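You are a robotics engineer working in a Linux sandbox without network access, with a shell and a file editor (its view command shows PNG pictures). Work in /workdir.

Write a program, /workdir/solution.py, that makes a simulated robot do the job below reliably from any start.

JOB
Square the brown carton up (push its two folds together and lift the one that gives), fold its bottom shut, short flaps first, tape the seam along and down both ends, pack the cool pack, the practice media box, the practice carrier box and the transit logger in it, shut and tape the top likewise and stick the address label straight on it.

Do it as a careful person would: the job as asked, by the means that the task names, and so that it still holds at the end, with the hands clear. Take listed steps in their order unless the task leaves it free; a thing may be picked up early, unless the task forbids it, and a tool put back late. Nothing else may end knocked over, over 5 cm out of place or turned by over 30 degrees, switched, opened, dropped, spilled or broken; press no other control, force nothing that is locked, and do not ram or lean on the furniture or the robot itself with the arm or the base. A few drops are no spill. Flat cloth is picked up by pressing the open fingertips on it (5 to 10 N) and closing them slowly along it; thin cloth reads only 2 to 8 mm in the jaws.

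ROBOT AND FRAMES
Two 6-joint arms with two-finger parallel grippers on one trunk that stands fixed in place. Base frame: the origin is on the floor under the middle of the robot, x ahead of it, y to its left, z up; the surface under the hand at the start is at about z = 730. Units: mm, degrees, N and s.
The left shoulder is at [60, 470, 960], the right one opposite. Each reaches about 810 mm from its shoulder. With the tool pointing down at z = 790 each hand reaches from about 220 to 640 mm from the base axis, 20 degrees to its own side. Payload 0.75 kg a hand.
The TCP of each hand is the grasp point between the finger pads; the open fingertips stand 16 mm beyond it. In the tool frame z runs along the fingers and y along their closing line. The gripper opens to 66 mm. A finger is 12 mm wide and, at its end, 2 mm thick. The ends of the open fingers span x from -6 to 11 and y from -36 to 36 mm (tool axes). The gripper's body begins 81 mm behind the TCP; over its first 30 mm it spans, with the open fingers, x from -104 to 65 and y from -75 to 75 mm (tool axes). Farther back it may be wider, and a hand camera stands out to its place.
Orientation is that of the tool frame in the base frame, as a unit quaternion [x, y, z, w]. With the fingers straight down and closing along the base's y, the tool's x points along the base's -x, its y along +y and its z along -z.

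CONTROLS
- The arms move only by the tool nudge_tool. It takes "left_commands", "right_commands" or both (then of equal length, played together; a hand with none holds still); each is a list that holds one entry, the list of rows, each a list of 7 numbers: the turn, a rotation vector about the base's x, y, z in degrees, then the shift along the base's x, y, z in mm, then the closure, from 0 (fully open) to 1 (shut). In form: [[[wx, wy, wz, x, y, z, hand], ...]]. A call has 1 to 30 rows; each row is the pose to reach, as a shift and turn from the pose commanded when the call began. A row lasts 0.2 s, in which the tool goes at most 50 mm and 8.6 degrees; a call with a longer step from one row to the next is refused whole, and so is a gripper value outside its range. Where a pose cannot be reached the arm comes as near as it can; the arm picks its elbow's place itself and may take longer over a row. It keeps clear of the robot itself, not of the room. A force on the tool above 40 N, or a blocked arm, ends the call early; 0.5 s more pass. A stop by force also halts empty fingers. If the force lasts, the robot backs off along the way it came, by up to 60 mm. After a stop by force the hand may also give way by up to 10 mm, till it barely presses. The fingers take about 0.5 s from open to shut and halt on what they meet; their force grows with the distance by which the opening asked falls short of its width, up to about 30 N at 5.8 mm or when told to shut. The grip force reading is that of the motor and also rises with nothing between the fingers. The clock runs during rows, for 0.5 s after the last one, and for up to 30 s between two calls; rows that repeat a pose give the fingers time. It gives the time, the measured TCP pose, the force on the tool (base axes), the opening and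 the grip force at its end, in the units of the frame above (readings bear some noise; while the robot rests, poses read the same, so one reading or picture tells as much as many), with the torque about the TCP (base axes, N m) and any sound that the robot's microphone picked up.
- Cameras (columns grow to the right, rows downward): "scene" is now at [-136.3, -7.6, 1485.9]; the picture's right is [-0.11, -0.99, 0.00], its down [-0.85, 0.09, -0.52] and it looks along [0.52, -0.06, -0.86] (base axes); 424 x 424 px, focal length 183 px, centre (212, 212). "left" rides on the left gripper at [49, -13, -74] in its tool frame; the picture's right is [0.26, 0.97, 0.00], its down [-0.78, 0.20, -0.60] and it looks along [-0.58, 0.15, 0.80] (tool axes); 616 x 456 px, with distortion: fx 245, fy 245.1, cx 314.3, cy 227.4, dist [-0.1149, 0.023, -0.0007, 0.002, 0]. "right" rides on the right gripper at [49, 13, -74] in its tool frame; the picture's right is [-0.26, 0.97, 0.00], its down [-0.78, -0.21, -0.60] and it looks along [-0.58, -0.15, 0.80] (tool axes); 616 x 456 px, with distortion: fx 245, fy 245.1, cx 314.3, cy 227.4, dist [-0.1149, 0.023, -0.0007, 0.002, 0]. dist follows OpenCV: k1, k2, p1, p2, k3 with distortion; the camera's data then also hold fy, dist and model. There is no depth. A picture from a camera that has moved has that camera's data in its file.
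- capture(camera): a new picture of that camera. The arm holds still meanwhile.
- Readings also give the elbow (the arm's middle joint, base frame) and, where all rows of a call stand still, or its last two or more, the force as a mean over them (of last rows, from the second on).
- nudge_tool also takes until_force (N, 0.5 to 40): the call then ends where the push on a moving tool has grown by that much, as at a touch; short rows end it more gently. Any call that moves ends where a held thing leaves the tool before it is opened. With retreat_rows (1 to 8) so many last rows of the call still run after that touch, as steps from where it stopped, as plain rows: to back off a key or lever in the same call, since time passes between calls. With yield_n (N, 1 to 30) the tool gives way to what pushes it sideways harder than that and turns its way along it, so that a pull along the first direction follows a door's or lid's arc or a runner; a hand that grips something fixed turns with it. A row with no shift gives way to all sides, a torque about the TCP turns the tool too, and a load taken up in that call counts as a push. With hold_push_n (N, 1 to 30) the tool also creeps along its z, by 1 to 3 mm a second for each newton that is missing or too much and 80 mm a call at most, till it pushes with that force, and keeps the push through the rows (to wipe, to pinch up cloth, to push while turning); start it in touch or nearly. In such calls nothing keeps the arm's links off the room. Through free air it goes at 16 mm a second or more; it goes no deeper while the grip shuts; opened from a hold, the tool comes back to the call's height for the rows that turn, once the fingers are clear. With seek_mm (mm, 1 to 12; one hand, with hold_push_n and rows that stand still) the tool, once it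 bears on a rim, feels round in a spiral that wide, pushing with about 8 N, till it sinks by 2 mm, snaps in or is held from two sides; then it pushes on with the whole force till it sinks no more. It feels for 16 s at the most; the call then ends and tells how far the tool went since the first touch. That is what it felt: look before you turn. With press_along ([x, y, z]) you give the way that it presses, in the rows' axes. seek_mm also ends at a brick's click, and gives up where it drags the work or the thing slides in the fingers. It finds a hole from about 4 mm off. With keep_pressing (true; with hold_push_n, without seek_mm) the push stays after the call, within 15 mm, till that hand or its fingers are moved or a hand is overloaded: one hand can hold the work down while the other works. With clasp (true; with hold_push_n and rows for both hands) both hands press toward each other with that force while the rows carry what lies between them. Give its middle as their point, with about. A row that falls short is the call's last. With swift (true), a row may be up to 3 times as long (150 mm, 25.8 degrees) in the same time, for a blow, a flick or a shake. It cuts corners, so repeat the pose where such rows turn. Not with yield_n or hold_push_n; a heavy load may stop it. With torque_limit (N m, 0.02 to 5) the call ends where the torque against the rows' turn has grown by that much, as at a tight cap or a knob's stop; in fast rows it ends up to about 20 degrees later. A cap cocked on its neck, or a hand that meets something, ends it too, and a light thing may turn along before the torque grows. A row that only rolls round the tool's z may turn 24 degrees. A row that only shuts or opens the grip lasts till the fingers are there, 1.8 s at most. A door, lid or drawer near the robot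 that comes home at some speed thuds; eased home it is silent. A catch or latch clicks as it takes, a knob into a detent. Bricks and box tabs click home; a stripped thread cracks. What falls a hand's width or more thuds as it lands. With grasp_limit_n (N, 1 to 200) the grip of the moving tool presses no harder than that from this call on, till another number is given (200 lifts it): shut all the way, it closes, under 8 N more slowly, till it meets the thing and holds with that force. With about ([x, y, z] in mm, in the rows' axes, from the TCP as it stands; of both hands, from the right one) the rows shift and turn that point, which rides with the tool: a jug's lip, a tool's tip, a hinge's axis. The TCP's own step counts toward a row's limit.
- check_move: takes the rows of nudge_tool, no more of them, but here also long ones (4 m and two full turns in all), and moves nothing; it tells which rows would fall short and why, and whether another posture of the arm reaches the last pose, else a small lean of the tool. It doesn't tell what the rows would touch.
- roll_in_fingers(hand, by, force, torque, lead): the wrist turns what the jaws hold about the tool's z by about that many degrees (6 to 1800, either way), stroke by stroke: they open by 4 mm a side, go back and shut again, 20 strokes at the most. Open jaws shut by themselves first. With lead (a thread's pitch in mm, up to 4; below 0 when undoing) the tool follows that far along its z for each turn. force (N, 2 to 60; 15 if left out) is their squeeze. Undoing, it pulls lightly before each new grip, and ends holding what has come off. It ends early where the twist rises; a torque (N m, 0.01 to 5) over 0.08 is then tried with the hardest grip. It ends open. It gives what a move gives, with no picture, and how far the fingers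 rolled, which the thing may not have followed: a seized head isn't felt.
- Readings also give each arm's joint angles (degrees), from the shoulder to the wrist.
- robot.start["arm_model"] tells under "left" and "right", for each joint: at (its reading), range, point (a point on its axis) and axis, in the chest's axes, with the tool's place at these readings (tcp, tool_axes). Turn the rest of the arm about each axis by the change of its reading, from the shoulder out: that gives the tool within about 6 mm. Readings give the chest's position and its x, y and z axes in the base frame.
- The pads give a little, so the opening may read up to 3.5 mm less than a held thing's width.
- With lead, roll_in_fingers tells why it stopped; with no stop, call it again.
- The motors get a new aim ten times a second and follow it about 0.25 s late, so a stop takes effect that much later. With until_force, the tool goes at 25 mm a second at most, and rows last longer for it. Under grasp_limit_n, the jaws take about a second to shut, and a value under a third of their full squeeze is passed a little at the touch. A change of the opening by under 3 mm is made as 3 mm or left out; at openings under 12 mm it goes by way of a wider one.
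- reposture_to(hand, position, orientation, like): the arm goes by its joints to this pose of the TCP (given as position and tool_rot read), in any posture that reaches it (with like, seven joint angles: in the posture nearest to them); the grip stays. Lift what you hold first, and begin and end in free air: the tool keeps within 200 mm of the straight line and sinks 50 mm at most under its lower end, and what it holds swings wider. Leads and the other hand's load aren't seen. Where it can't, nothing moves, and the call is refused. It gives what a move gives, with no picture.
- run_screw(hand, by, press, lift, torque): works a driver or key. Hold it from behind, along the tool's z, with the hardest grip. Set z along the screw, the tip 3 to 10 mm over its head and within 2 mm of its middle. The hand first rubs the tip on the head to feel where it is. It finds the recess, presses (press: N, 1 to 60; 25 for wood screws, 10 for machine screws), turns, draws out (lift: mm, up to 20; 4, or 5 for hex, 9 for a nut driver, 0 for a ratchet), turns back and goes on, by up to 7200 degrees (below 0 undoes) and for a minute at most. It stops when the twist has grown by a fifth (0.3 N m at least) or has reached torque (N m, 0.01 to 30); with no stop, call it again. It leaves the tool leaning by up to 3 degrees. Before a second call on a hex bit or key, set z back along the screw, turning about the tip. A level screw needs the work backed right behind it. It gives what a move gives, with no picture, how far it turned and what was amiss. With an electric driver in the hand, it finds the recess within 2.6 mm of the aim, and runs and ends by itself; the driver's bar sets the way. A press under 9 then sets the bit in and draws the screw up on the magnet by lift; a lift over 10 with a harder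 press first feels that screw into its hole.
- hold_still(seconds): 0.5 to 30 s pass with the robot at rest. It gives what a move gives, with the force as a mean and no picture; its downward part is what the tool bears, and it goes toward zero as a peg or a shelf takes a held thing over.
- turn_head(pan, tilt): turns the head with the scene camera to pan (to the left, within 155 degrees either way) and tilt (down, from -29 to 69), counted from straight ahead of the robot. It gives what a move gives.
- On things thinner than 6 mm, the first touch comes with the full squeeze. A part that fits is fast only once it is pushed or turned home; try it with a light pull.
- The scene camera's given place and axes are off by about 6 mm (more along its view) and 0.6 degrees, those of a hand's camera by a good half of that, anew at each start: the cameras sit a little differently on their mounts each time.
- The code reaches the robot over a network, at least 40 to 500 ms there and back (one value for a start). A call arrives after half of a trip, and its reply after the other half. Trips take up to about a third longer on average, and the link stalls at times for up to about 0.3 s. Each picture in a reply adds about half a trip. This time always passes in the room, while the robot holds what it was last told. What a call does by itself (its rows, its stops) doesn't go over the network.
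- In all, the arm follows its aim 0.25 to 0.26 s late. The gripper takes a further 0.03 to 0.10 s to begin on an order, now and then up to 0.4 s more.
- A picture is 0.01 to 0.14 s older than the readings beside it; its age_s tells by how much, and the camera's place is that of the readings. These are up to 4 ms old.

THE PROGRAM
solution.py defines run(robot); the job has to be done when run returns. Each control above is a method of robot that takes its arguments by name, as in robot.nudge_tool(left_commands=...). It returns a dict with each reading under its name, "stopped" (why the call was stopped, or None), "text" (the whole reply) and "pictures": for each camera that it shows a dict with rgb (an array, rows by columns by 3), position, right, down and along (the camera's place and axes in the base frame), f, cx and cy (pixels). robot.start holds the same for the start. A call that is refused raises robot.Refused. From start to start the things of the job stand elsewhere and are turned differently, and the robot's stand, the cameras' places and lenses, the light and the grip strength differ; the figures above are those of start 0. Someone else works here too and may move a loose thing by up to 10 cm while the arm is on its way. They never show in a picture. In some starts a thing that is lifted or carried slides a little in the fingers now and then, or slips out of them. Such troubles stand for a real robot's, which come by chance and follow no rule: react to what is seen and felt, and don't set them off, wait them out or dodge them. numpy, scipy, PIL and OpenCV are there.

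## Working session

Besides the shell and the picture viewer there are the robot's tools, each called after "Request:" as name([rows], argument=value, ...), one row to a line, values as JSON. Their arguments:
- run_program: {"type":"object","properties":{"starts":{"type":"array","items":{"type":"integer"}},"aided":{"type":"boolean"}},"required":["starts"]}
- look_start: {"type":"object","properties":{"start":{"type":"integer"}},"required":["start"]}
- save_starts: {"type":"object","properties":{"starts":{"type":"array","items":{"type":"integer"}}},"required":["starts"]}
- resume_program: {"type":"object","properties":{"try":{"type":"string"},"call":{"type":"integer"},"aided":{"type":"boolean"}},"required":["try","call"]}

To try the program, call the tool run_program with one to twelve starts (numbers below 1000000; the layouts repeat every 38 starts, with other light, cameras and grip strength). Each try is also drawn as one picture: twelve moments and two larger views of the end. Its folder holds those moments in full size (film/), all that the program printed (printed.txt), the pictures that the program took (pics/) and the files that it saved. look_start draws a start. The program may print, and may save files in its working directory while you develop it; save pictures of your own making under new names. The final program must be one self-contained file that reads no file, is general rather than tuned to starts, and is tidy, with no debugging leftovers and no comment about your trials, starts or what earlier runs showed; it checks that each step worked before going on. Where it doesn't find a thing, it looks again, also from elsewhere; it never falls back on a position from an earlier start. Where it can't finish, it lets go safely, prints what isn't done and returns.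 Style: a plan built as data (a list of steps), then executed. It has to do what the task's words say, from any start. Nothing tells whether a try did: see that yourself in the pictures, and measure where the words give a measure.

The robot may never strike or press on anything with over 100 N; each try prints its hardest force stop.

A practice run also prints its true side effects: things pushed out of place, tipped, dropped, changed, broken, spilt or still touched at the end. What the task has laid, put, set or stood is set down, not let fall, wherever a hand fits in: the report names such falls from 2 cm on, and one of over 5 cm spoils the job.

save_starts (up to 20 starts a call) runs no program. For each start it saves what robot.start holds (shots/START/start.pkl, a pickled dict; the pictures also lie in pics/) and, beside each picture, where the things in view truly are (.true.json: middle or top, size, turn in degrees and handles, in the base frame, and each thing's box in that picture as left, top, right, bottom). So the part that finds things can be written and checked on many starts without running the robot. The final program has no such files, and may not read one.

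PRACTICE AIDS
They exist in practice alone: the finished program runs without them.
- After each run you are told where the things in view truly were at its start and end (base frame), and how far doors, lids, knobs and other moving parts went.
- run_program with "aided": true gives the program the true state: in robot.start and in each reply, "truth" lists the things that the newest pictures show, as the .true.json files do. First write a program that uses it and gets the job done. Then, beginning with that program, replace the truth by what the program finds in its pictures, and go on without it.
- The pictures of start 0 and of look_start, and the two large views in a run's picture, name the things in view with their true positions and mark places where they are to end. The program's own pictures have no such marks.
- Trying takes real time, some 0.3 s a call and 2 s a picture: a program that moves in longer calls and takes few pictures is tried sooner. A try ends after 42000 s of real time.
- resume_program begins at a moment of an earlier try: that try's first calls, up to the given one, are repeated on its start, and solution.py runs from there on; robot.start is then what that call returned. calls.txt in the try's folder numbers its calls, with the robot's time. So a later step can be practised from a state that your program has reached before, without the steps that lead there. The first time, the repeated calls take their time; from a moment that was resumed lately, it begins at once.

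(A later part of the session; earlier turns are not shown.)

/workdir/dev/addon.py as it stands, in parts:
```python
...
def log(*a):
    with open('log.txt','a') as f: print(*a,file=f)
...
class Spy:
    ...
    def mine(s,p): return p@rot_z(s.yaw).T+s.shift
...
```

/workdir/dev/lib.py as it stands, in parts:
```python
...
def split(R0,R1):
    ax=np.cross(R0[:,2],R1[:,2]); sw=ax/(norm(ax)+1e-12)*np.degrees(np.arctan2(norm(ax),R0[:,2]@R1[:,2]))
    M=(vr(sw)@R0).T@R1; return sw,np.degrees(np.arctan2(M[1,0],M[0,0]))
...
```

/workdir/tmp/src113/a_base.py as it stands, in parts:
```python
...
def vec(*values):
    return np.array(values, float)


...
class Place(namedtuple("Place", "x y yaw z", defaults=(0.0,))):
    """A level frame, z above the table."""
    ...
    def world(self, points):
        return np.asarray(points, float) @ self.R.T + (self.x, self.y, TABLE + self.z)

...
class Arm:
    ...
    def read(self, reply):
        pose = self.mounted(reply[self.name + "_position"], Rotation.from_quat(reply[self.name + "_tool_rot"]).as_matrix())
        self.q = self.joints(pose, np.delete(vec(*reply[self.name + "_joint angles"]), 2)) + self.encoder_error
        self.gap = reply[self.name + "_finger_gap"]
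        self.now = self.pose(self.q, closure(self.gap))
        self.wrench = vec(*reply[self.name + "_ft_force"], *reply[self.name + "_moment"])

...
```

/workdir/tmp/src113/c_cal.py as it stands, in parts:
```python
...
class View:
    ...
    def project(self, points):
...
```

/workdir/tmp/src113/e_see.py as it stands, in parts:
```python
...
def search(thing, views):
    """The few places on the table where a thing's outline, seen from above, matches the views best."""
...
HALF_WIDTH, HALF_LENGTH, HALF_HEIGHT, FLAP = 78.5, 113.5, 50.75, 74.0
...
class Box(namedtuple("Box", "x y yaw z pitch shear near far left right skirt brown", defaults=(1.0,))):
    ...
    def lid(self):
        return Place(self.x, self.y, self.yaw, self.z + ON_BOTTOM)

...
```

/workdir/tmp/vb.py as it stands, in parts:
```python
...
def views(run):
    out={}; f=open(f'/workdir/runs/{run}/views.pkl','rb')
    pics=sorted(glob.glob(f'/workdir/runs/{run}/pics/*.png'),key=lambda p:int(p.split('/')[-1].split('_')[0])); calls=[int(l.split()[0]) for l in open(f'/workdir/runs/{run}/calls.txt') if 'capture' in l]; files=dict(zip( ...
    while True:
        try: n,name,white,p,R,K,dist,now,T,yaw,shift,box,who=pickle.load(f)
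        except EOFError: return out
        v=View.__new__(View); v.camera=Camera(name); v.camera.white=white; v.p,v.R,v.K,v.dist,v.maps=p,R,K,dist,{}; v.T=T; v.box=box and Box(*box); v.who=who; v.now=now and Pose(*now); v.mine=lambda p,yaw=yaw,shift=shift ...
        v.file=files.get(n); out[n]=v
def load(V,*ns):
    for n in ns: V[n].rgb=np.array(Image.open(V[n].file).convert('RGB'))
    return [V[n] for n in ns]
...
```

```bash
cd /workdir && grep -n "down_the_end\| cut:\|^  gun" runs/116_start56/log.txt | sed -E 's/ l\[[^r]* r\[/ r[/' | awk -F: '$1>170 && $1<200' | cut -c1-150; echo; grep -n "down_the_end\| cut:\|^  gun" runs/114_start170/log.txt | sed -E 's/ l\[[^r]* r\[/ r[/' | grep -B14 -m1 -A2 " cut:" | cut -c1-150
cat > tmp/be.py <<'E'
exec(open('/workdir/tmp/vb.py').read())
ims=[]
for run in sys.argv[1:]:
    V=views(run); L=open(f'runs/{run}/log.txt').read().split('\n')
    for i,l in enumerate(L):
        if l.startswith('  bare'):
            k=i
            while not L[k][0].isdigit(): k-=1
            n=int(L[k].split()[0]); n=min(m for m in V if m>n and V[m].camera.name=='left'); v,=load(V,n)
            g=np.mgrid[0:100:.5,-45:45:.5]; P=v.box.lid.world(np.stack([g[1],g[0]*0+HALF_LENGTH,-g[0]],-1).reshape(-1,3)); uv=v.project(P).reshape(200,180,2).astype(np.float32)
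            im=cv2.remap(v.rgb,uv,None,cv2.INTER_LINEAR); im[80,:10]=255; im[:,0]=0; ims.append(im)
while len(ims)%8: ims.append(ims[0]*0)
Image.fromarray(np.vstack([np.hstack(ims[i:i+8]) for i in range(0,len(ims),8)])).save('tmp/m.png')
E
python3 tmp/be.py 116_start119 116_start122 116_start56 116_start153 116_start168 114_start170 114_start168 114_start169 114_start152 114_start154
```

```text
171:  gun [-2.9 -1. ] [4 -3 10] T[0 0 12 -3 -1]
173:  gun [-2.9 -0.8] [4 -2 10] T[0 -1 12 -3 0]
175:  gun [-3.  -0.7] [4 -2 10] T[0 -1 12 -3 0]
177:  gun [-3.  -0.2] [5 -1 10] T[0 0 12 -3 0]
179:  gun [-3.1  0.2] [5 1 10] T[-1 -1 13 -3 1]
181:  gun [-3.4  0.3] [5 1 11] T[-1 -1 13 -3 1]
183:260 355 m down_the_end:1732 r[25 230 176]e[-3 -1 3]g19  roller[-4 130 10] 
184:  gun [-1.1 -1.4] [4 -4 3] T[1 -1 14 -1 -1]
185:262 361 m down_the_end:1734 r[26 291 99]e[0 -2 6]g19  roller[0 131 -11] 
186:  gun [-0.9 -2.2] [4 -7 3] T[0 -1 13 -1 -1]
187:264 363 m down_the_end:1739 r[27 285 95]e[2 -4 3]g19  roller[0 124 -11] 
188:  gun [-0.8 -3.1] [3 -10 2] T[0 -2 14 -1 -2]
189:266 364 m down_the_end:1739 r[25 284 94]e[-1 -2 -2]g20  roller[-1 121 -12] 
190:  gun [-0.6 -4.2] [2 -14 2] T[1 -2 14 -1 -3]
191:268 366 m down_the_end:1739 r[25 282 97]e[0 -2 -3]g20 rip roller[-2 120 -9] 
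192:  gun [-0.4 -5.2] [2 -17 1] T[1 -2 14 -1 -4]
193:270 368 m down_the_end:1748 r[30 258 80]e[4 -4 -6]g21 rip roller[1 115 -49] 
194:  gun [-0.3 -4.2] [3 -14 1] T[1 -2 14 0 -6]
195:272 375 m cut:1762 r[31 187 135]e[2 -6 5]g21 snap roller[3 114 -45] 
196:274 384 m cut:1763 r[28 -165 253]e[-2 -2 0]g19  roller[-2 -147 60] 
199:  gun [ 1.6 -0.4] [6 -1 -5] T[7 0 14 2 0]

179:  gun [-0.6  1.2] [3 4 2] T[6 1 11 2 0]
181:  gun [-0.6  1.2] [3 4 2] T[5 2 12 1 0]
183:251 365 m down_the_end:1733 r[14 240 179]e[-4 1 4]g20  roller[-4 134 10] 
184:  gun [-0.8  0.8] [3 3 3] T[5 1 11 1 0]
185:253 371 m down_the_end:1735 r[13 290 115]e[-1 -1 9]g20  roller[0 134 -9] 
186:  gun [-0.9  0.2] [3 1 3] T[6 2 12 2 0]
187:255 372 m down_the_end:1740 r[15 285 110]e[1 -3 7]g20  roller[0 125 -10] 
188:  gun [-1.   0.4] [3 1 3] T[6 1 11 2 0]
189:257 374 m down_the_end:1740 r[15 284 103]e[1 -2 0]g20F[1 21 -7] rip roller[0 124 -17] 
190:  gun [-1.3  0.4] [3 1 4] T[6 1 11 1 -1]
191:259 376 m down_the_end:1740 r[15 283 105]e[1 -3 -1]g20F[1 21 -9]  roller[0 123 -16] 
192:  gun [-1.4 -0.1] [2 0 5] T[5 1 11 1 -1]
193:261 378 m down_the_end:1748 r[16 276 78]e[1 -3 6]g20 rip, rip roller[0 121 -49] 
194:  gun [-1.6 -1.2] [2 -4 5] T[6 0 12 0 -2]
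195:264 387 m cut:1762 r[27 200 133]e[4 -6 1]g21 snap roller[5 114 -48] 
196:266 396 m cut:1763 r[30 -161 260]e[-1 0 1]g20  roller[0 -145 61] 
199:  gun [-1.8  0. ] [2 0 6] T[9 0 13 -1 0]
```

View /workdir/tmp/m.png

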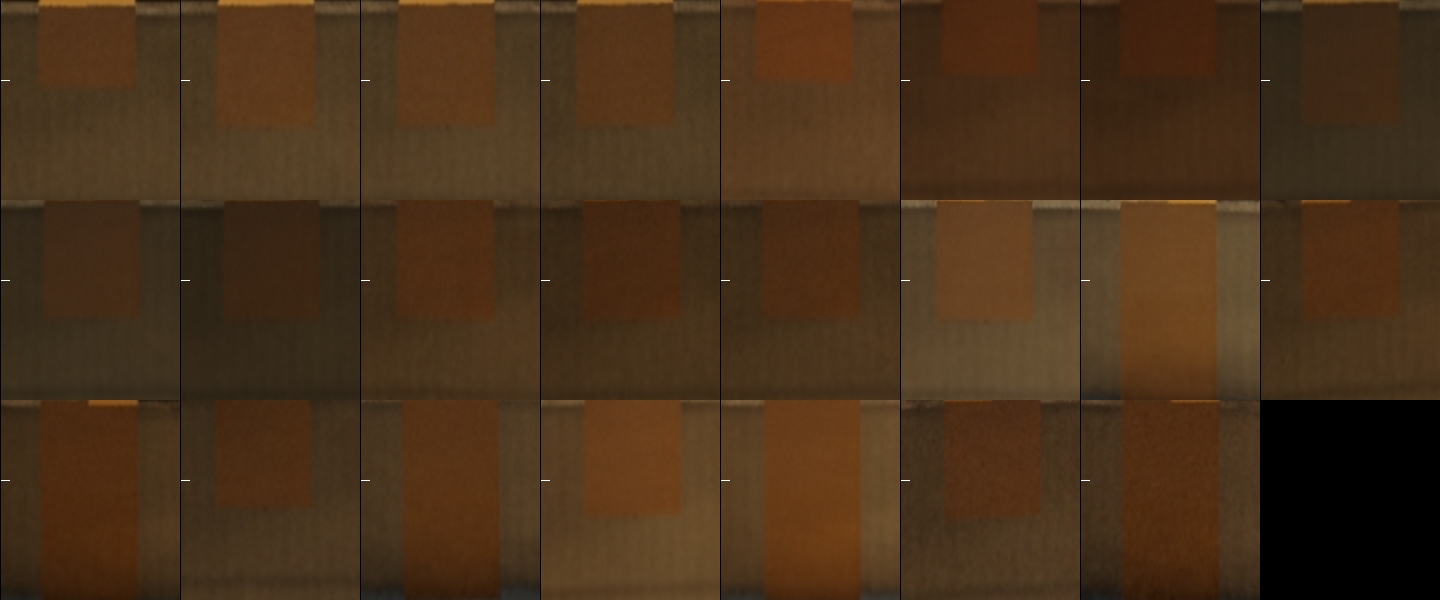

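```bash
cd /workdir; python3 - <<'E'
import re,glob
for f in sorted(glob.glob('/workdir/runs/11[346]_start*/log.txt')):
    L=open(f).read().split('\n'); out=[]
    for i,l in enumerate(L):
        if ' cut:' in l and 'down_the_end' in L[i-2]:
            k=i; rips=''
            while 'down_the_end' in L[k-2] or 'down_the_end' in L[k-1]:
                k-=1
                if 'down_the_end' in L[k]: rips=str(L[k].count('rip'))+rips
            b=next((x for x in L[i:] if x.startswith('  bare')),'')
            tw=re.findall(r'gun \[\s*\S+\s+(\S+)\s*\]',L[i-1]); T=re.findall(r'(\S+)\]$',L[i-1]); 
            z=re.search(r'roller\[\S+ (\S+) (\S+)\]',L[i-2]).groups()
            out.append(f"{rips} y{z[0]} z{z[1]} tw{tw[0]}/{T[0]}{' SHORT' if '113.5, -40' in b and '-113.5' not in b else ''}")
    print(f.split('/')[3].replace('_start',':'),' | '.join(out))
E
```

```text
113:119 00000011 y104 z-35 tw-11.7/-13 | 000000011 y100 z-34 tw-12.3/-14 | 0000011 y116 z-45 tw-11.9/-9 | 0000011 y108 z-37 tw-10.4/-11 | 1000001 y105 z-37 tw-11.2/-12 | 101002 y124 z-46 tw-9.8/-7
113:122 100101 y115 z-42 tw-4.2/-5 | 1000012 y119 z-45 tw-8.4/-8
113:155 000102 y122 z-48 tw-0.9/-3 | 000012 y122 z-48 tw0.7/-2
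113:159 001002 y123 z-49 tw-0.2/-1 | 000102 y123 z-44 tw1.4/-1
113:161 000011 y114 z-44 tw-5.5/-5 | 0000012 y110 z-39 tw-8.1/-5
113:163 000102 y118 z-45 tw-2.8/-3 | 000103 y118 z-45 tw-0.5/-3
113:165 000102 y123 z-45 tw-1.8/-2 | 000102 y123 z-46 tw-1.3/-2
113:167 000102 y117 z-48 tw-0.7/-3 | 100101 y126 z-45 tw-2./-2
113:168 100102 y122 z-43 tw-5.2/-4 | 000013 y116 z-45 tw-2.1/-4
113:169 
113:56 001001 y115 z-46 tw-5.5/-6 SHORT | 000000011 y100 z-35 tw-12.3/-12 | 0000002 y104 z-35 tw-11.5/-10
113:95 000102 y119 z-49 tw-1.8/-3 | 000012 y122 z-53 tw-0.8/-3
114:119 10000001 y103 z-38 tw-11.8/-12
114:152 000012 y122 z-49 tw0./-1 | 000103 y121 z-49 tw0.7/-2
114:153 0000001 y101 z-31 tw-9.6/-10 | 1000002 y103 z-38 tw-11.6/-13
114:154 000112 y119 z-47 tw-1.8/-3 | 101003 y118 z-47 tw-1.2/-3
114:156 001002 y121 z-51 tw0.5/-2 | 000012 y122 z-50 tw0.3/-1
114:157 000101 y122 z-56 tw-0.4/-3 | 000011 y119 z-44 tw-1.8/-4
114:160 000102 y119 z-50 tw-1.8/-3 | 000112 y122 z-55 tw-0.1/-2
114:162 000011 y118 z-46 tw-3.4/-3 | 000011 y119 z-44 tw-1./-3
114:167 000101 y121 z-47 tw-1.3/-3 | 000012 y120 z-46 tw-0.9/-2
114:168 000011 y107 z-41 tw-6.9/-5 | 0000011 y111 z-43 tw-4.7/-6
114:169 1000011 y104 z-41 tw-8.9/-9 | 100102 y122 z-56 tw-6.4/-5
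114:170 000102 y121 z-49 tw-1.2/-2 | 000103 y116 z-44 tw-4.2/-4
116:119 000011 y121 z-50 tw-4.2/-7 SHORT | 1000011 y102 z-37 tw-11.2/-11 | 0000011 y111 z-45 tw-2.4/-6 | 0000011 y109 z-49 tw-8.3/-9
116:122 0000011 y112 z-44 tw-8.8/-7 SHORT
116:153 100111 y121 z-44 tw-5.5/-4 | 000101 y118 z-53 tw-4.1/-5 | 000011 y108 z-46 tw-8.2/-7
116:168 000011 y115 z-50 tw-1.3/-2 | 001001 y124 z-50 tw-2.4/-2 | 0000011 y112 z-48 tw-3.2/-5
116:169 
116:56 000011 y115 z-49 tw-4.2/-6 SHORT | 001001 y114 z-49 tw-6.5/-6 SHORT
```

```bash
cd /workdir && sed -e "s/=='left'/=='right'/; s/g\[0\]\*0+HALF_LENGTH/g[0]*0-HALF_LENGTH/" tmp/be.py > tmp/be1.py && python3 tmp/be1.py 116_start119 116_start122 116_start56 116_start153 116_start168 114_start170 114_start168 114_start169 114_start152 114_start154; cat dev/ue.py
```

```text
import glob,re,sys
for f in sorted(glob.glob('/workdir/runs/%s_start*/log.txt'%sys.argv[1])):
    L=open(f).read().split('\n'); out=None; step=''
    for i,l in enumerate(L):
        if l.startswith('=='): step=l.split()[1]
        if ' m up_the_end' in l:
            if out is None: out=[f.split('/')[3][9:]+'/'+step+' '+re.sub(r'\s+',' ',L[i-1].split(']')[0][7:])+' T'+L[i-1].split('T')[-1]]
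            if ' s up_the_end' in L[i+1]: continue
            m=re.search(r'r\[[^]]*\]e(\[[^]]*\])g(\d+)(F\[[^]]*\])?(b\[[^]]*\])? (.*) roller(\[.*\])',l)
            out.append(f'{m[6]}g{m[2]}'+m[5].replace('rip','R').replace('snap','S').replace(', ',''))
        elif out and 'up_the_end' not in l: print(*out); out=None
```

View /workdir/tmp/m.png

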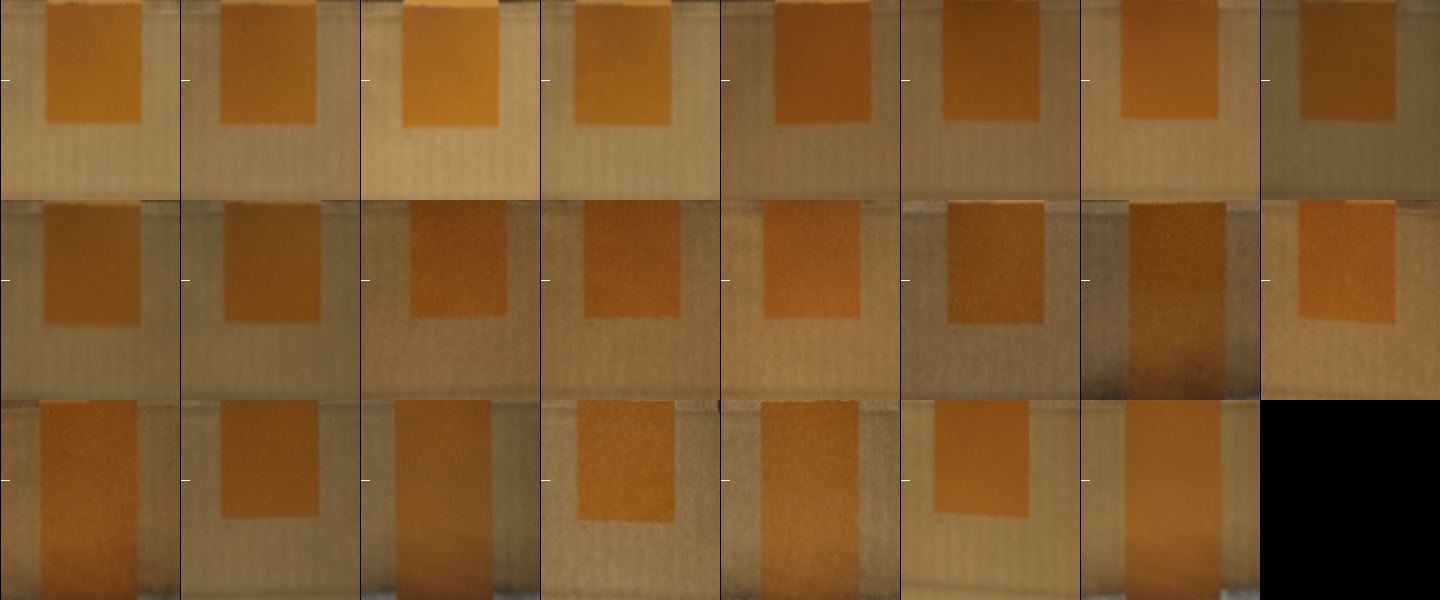

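```bash
cd /workdir && cat > tmp/be2.py <<'E'
exec(open('/workdir/tmp/vb.py').read())
import re
ims=[]
for d in sorted(sum([glob.glob(f'runs/{r}_start*') for r in (109,113,114,116)],[])):
    run=d[5:]; L=open(f'runs/{run}/log.txt').read().split('\n'); V=None; seen=set(); step=0
    for i,l in enumerate(L):
        if l.startswith('=='): step=l.split()[1]
        if l.startswith('  bare'): seen.add(step)
        if l.startswith('!! no tape') and step not in seen and step in('7','17'):
            seen.add(step)
            if not any('up_the_end' in x for x in L[i-6:i]): continue
            V=V or views(run); k=i
            while not L[k][0].isdigit(): k-=1
            n=int(L[k].split()[0]); ns=[m for m in V if m>n and V[m].camera.name=='right' and V[m].who[0]=='inspect']
            if not ns or not V[ns[0]].file: continue
            v,=load(V,ns[0]); print(run,step,' '.join(('R'*x.count('rip')+'S'*x.count('snap')) or '-' for x in L[i-16:i] if ' m up_the_end' in x or ' m withdraw' in x))
            g=np.mgrid[0:100:.5,-45:45:.5]; P=v.box.lid.world(np.stack([g[1],g[0]*0-HALF_LENGTH,-g[0]],-1).reshape(-1,3)); uv=v.project(P).reshape(200,180,2).astype(np.float32)
            im=cv2.remap(v.rgb,uv,None,cv2.INTER_LINEAR); im[80,:10]=255; im[:,0]=0; ims.append(im)
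while len(ims)%8: ims.append(ims[0]*0)
Image.fromarray(np.vstack([np.hstack(ims[i:i+8]) for i in range(0,len(ims),8)])).save('tmp/m.png')
E
python3 tmp/be2.py; grep -h "bare \[(" runs/1{09,13,14,16}_start*/log.txt | cut -c1-200
```

```text
109_start119 7 - - - - - - - - - - -
109_start56 17 - R - - RS - - - - - -
113_start168 17 - - - - - - - - - - - - -
113_start169 7 - - R S - - - - - - - - -
114_start119 17 - - R S - - - - - - - - -
114_start153 7 - - - - - - - - - - - - -
114_start153 17 - - R S - - R S - - - - -
116_start122 7 - - R S - - R S - - R - -
  bare [(-113.5, -32), (-113.5, -40)]
  bare [(113.5, -40)]
  bare [(90, 0), (102, 0), (113.5, -12)]
  bare [(90, 0)]
  bare [(90, 0)]
  bare [(90, 0)]
  bare [(113.5, -40)]
  bare [(113.5, -40)]
  bare [(113.5, -40)]
  bare [(113.5, -40)]
  bare [(113.5, -40)]
```

View /workdir/tmp/m.png

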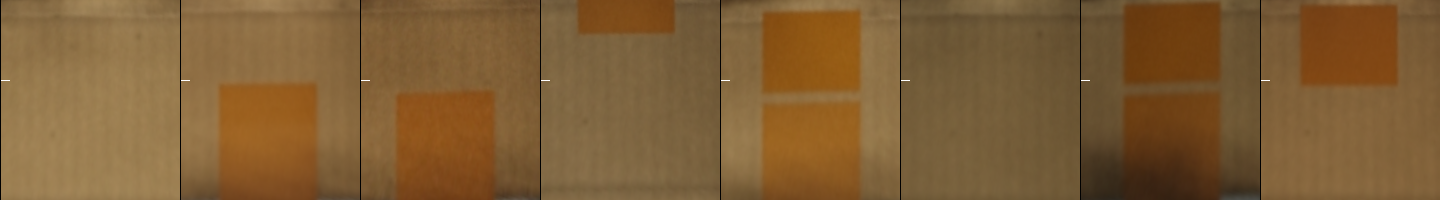

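```bash
cd /workdir && cat > tmp/gv.py <<'E'
exec(open('/workdir/tmp/vb.py').read())
ims=[]
V=views('116_start122')
ns=[n for n,v in V.items() if v.camera.name=='right' and v.T.get('blue tape gun') and v.who[0] in('take_gun','inspect','tape_seam')]
print([(n,V[n].who[0]) for n in ns])
for n in (ns[0],ns[-1]):
    v,=load(V,n); t=v.T['blue tape gun']; P=Place(*v.mine(vec(*t['handles'][0]))[:2],t['yaw'])
    for z in (4,):
        g=np.mgrid[100:-80:-.4,30:280:.4]; W=P.world(np.stack([g[1],g[0],g[0]*0+z],-1).reshape(-1,3)); uv=v.project(W).reshape(*g[0].shape,2).astype(np.float32)
        im=cv2.remap(v.rgb,uv,None,cv2.INTER_CUBIC)
        for x in range(50,280,50):
            for y in range(-50,100,50): cv2.circle(im,(int((x-30)/.4),int((100-y)/.4)),2,(255,0,0),-1)
        ims.append(im)
Image.fromarray(np.hstack(ims)).save('tmp/m.png')
E
python3 tmp/gv.py; ls tmp/x*.py dev/x*.py; for r in 110 111 112; do python3 dev/ue.py $r 2>/dev/null| cut -c1-200; done
```

```text
[(196, 'inspect'), (226, 'take_gun'), (229, 'take_gun'), (234, 'take_gun'), (287, 'inspect'), (301, 'take_gun'), (304, 'take_gun'), (308, 'take_gun'), (403, 'inspect'), (414, 'inspect')]
dev/x_buckle.py
dev/x_fall.py
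dev/x_label.py
dev/x_split.py
dev/x_twist.py
tmp/x1.py
tmp/x2.py
119/7  3 Theading 3
119/7 4.1 2.3 T[9 -1 14 7 1] [0 -128 -53] R[8 -124 -50]w[7 1] T[405 -116 21 126] p90 r0 s-2 bb90 fb90 lb90 rb90 held[438 -271 15 361 97]g19 [-1 -125 -53] R[7 -125 -51]w[8 3] T[405 -116 21 126] p90 r0 
119/7  -10 Theading -10
119/7 6.4 2.  T[11 -1 14 9 1] [-1 -129 -52] R[4 -124 -52]w[9 1] T[405 -116 21 126] p90 r0 s-2 bb90 fb90 lb90 rb90 held[417 -225 -41 360 97]g19 [0 -127 -51] R[5 -125 -51]w[9 2] T[405 -116 21 126] p90 r
119/7  -20 0 Theading -20 0
119/7 4.8 1.5 T[6 0 11 7 0] [-2 -130 -47] R[6 -128 -47]w[7 1] T[404 -115 20 126] p90 r0 s-1 bb90 fb90 lb90 rb90 held[412 -188 -58 359 93]g20 [-2 -126 -48] R[5 -133 -46]w[7 3] T[404 -115 20 126] p90 r0
119/7  -28 0 Theading -28 0
119/7 7.1 1.1 T[8 0 12 9 0] [-1 -132 -45] R[7 -136 -46]w[10 2] T[404 -115 20 126] p90 r0 s-1 bb90 fb90 lb90 rb90 held[399 -162 -59 347 96]g20 [-1 -129 -46] R[5 -136 -44]w[9 4] T[404 -115 20 126] p90 r
119/7  -10 1.2 Theading -10 1.2
119/7  9.2 -11.7 T[11 -2 12 10 -1] [-3 -104 -47] R[-3 -136 -56]w[10 -2] T[404 -115 20 126] p90 r0 s-1 bb90 fb90 lb90 rb90 held[426 -260 -27 357 97]g20 [-6 -94 -48] R[-5 -127 -56]w[10 -1] T[404 -115 20
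119/7  -5 ramp Theading -5 ramp [0 -129 -49] R[9 -123 -46]w[5 0] T[405 -115 21 126] p90 r0 s-2 bb90 fb90 lb90 rb90 held[435 -240 -42 368 94]g19 [-5 -99 -11] R[9 -123 -11]w[7 9] T[405 -115 21 126] p90 
119/7  -5 zig Theading -5 zig [0 -128 -48] R[15 -122 -50]w[7 1] T[405 -115 21 126] p90 r0 s-2 bb90 fb90 lb90 rb90 held[434 -240 -31 364 96]g19 [-2 -119 -35] R[19 -123 -40]w[9 3] T[405 -115 21 126] p90
119/7  -5 plain Theading -5 plain [-2 -118 -48] R[23 -124 -57]w[10 4] T[405 -115 21 126] p90 r0 s-2 bb90 fb90 lb90 rb90 held[429 -233 -26 355 99]g20 [-5 -113 -11] R[17 -124 -21]w[9 5] T[405 -115 21 12
119/7  3 zig Theading 3 zig [0 -127 -50] R[24 -124 -60]w[10 1] T[405 -115 21 126] p90 r0 s-2 bb90 fb90 lb90 rb90 held[442 -271 20 349 99]g19 [-2 -119 -36] R[21 -123 -49]w[9 3] T[405 -115 21 126] p90 r
119/7  3 ramp Theading 3 ramp [0 -127 -50] R[26 -124 -67]w[10 2] T[405 -115 21 126] p90 r0 s-2 bb90 fb90 lb90 rb90 held[442 -268 16 343 100]g19 [-7 -100 -11] R[20 -124 -33]w[10 9] T[405 -115 21 126] p
119/7  -5 fast Theading -5 fast [0 -125 -49] R[27 -123 -70]w[10 1] T[405 -115 21 126] p90 r0 s-2 bb90 fb90 lb90 rb90 held[434 -241 -19 342 99]g19 [-7 -98 -11] R[19 -125 -33]w[10 8] T[405 -115 21 126] 
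```

View /workdir/tmp/m.png

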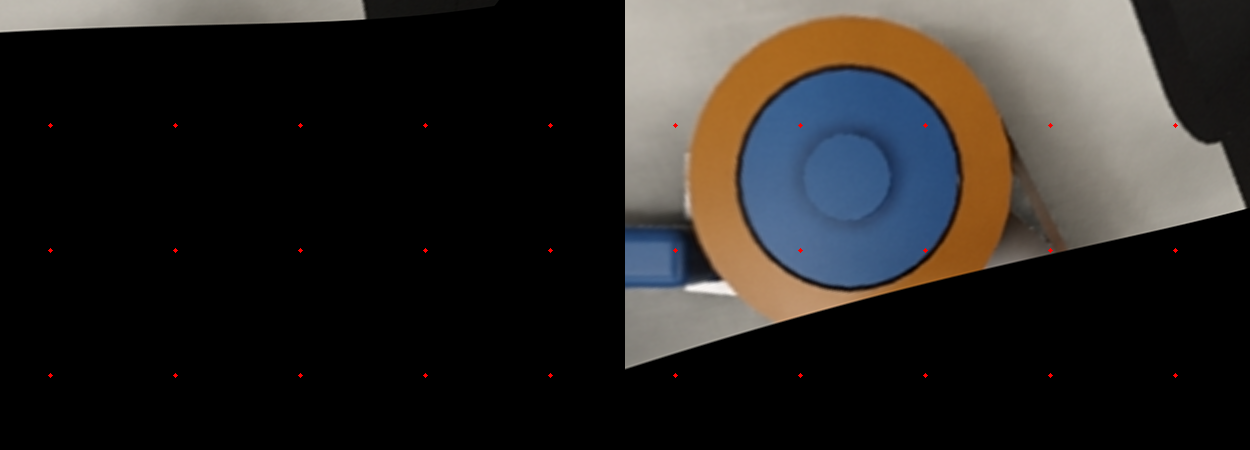

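```bash
cd /workdir && sed -i 's/for n in (ns\[0\],ns\[-1\]):/for n in (226,234):/' tmp/gv.py && python3 tmp/gv.py >/dev/null; cat tmp/x1.py; for r in 110 111 112; do grep -h "heading\|up_the_end" runs/${r}_start119/log.txt | grep -v " s up_the" | sed -E 's/^[0-9]+ [0-9]+ m .* r\[[^]]*\]e\[[^]]*\](g[0-9]+)(F\[[^]]*\])?(b\[[^]]*\])? (.*) roller\[\S+ (.*)\] R\[\S+ ([^]]*)\]w\[\S+ (\S+)\].*/\5|\6|\7\4;/; s/rip/R/g; s/snap/S/' | tr '\n' ' ' | sed 's/heading/\nheading/g' | cut -c1-420; done
```

```text
def up_the_end(self, attempt):
    global HEADINGS
    def head(hd):
        global HEADINGS
        HEADINGS=(-114,-100, -25, 60, 88, 108, 119), (hd,3, -5, -15, -24, -32, -38)
    for hd,kind in ((-5,'ramp'),(-5,'zig'),(-5,'plain'),(3,'zig'),(3,'ramp'),(-5,'fast')):
        head(hd)
        log('heading',hd,kind)
        self.rig.move(self.at(-WALL - 16, -48), speed=12, turn=3)
        self.rig.settle(self.arm, within=3, tries=2)
        if kind=='plain':
            self.rig.move(self.at(2 - WALL, -48, force=(8, 0)), speed=3)
            self.lay(self.at(2 - WALL, -8, force=(8, 0)), speed=4)
        else:
            self.rig.move(self.at(2 - WALL, -48, force=(3, 0)), speed=3)
        if kind=='ramp': self.lay(self.at(2 - WALL, -48, force=(7, 0)),self.at(2 - WALL, -8, force=(12, 0)), speed=4)
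        if kind=='fast': self.lay(self.at(2 - WALL, -48, force=(7, 0)),self.at(2 - WALL, -8, force=(12, 0)), speed=12)
        if kind=='zig':
            for z in (-48,-34,-20):
                self.lay(*(self.at(2 - WALL, z+dz, force=(f, 0)) for dz,f in ((0,9),(1,9.5),(5,3),(7,3),(7,9),(8,9.5),(12,3),(14,3))), speed=12)
        head(-12)
        self.rig.move(self.at(-WALL - 16, -8), self.at(-WALL - 100, 20), speed=12, turn=3)
    raise SystemExit
HeldGun.up_the_end=up_the_end
_run=run
def run(robot):
    try: _run(robot)
    except SystemExit: pass
def recover(job): raise SystemExit

heading 3 -140 -45|-133 -41|1; -128 -53|-124 -50|1; -125 -53|-125 -51|3; -117 -54|-124 -55|4; -115 -41|-125 -42|5; -113 -27|-124 -28|6; -113 -14|-123 -14|5; 
heading -10 -142 -52|-136 -52|1; -129 -52|-124 -52|1; -127 -51|-125 -51|2; -124 -51|-124 -51|2; -118 -51|-126 -51|4; -116 -38|-124 -39|5R; -113 -25|-124 -25|5; -113 -11|-124 -11|5; 

heading -20 0 -139 -45|-132 -45|-1; -130 -47|-128 -47|1; -126 -48|-133 -46|3; -119 -36|-127 -34|4; -113 -23|-123 -21|5; -113 -10|-124 -8|5R; -237 19|-232 17|0S; 
heading -28 0 -141 -49|-137 -52|0; -132 -45|-136 -46|2; -129 -46|-136 -44|4; -120 -35|-132 -33|5; -114 -21|-125 -19|5; -112 -9|-124 -7|5R; -236 20|-228 14|-1S; 
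heading -10 1.2 -144 -48|-134 -51|-1; -104 -47|-136 -56|-2; -94 -48|-127 -56|-1; -90 -35|-123 -45|-1; -89 -22|-124 -32|-1; -88 -9|-122 -19|-1; 

heading -5 ramp -139 -43|-132 -41|0; -129 -49|-123 -46|0; -99 -11|-123 -11|9R, R; -226 20|-219 18|0S; 
heading -5 zig -140 -48|-134 -49|1; -128 -48|-122 -50|1; -119 -35|-123 -40|3R; -121 -22|-124 -28|3R; -120 -8|-123 -16|3; -225 19|-219 11|0S; 
heading -5 plain -141 -48|-136 -56|0; -118 -48|-124 -57|4; -113 -11|-124 -21|5; -226 19|-222 7|0; 
heading 3 zig -141 -48|-135 -57|0; -127 -50|-124 -60|1; -119 -36|-123 -49|3; -118 -23|-123 -38|4; -121 -8|-124 -25|3; -225 18|-222 2|0; 
heading 3 ramp -140 -48|-132 -64|0; -127 -50|-124 -67|2; -100 -11|-124 -33|9; -224 18|-222 -2|1; 
heading -5 fast -141 -48|-135 -67|0; -125 -49|-123 -70|1; -98 -11|-125 -33|8R; -226 19|-226 -4|1S; 
```

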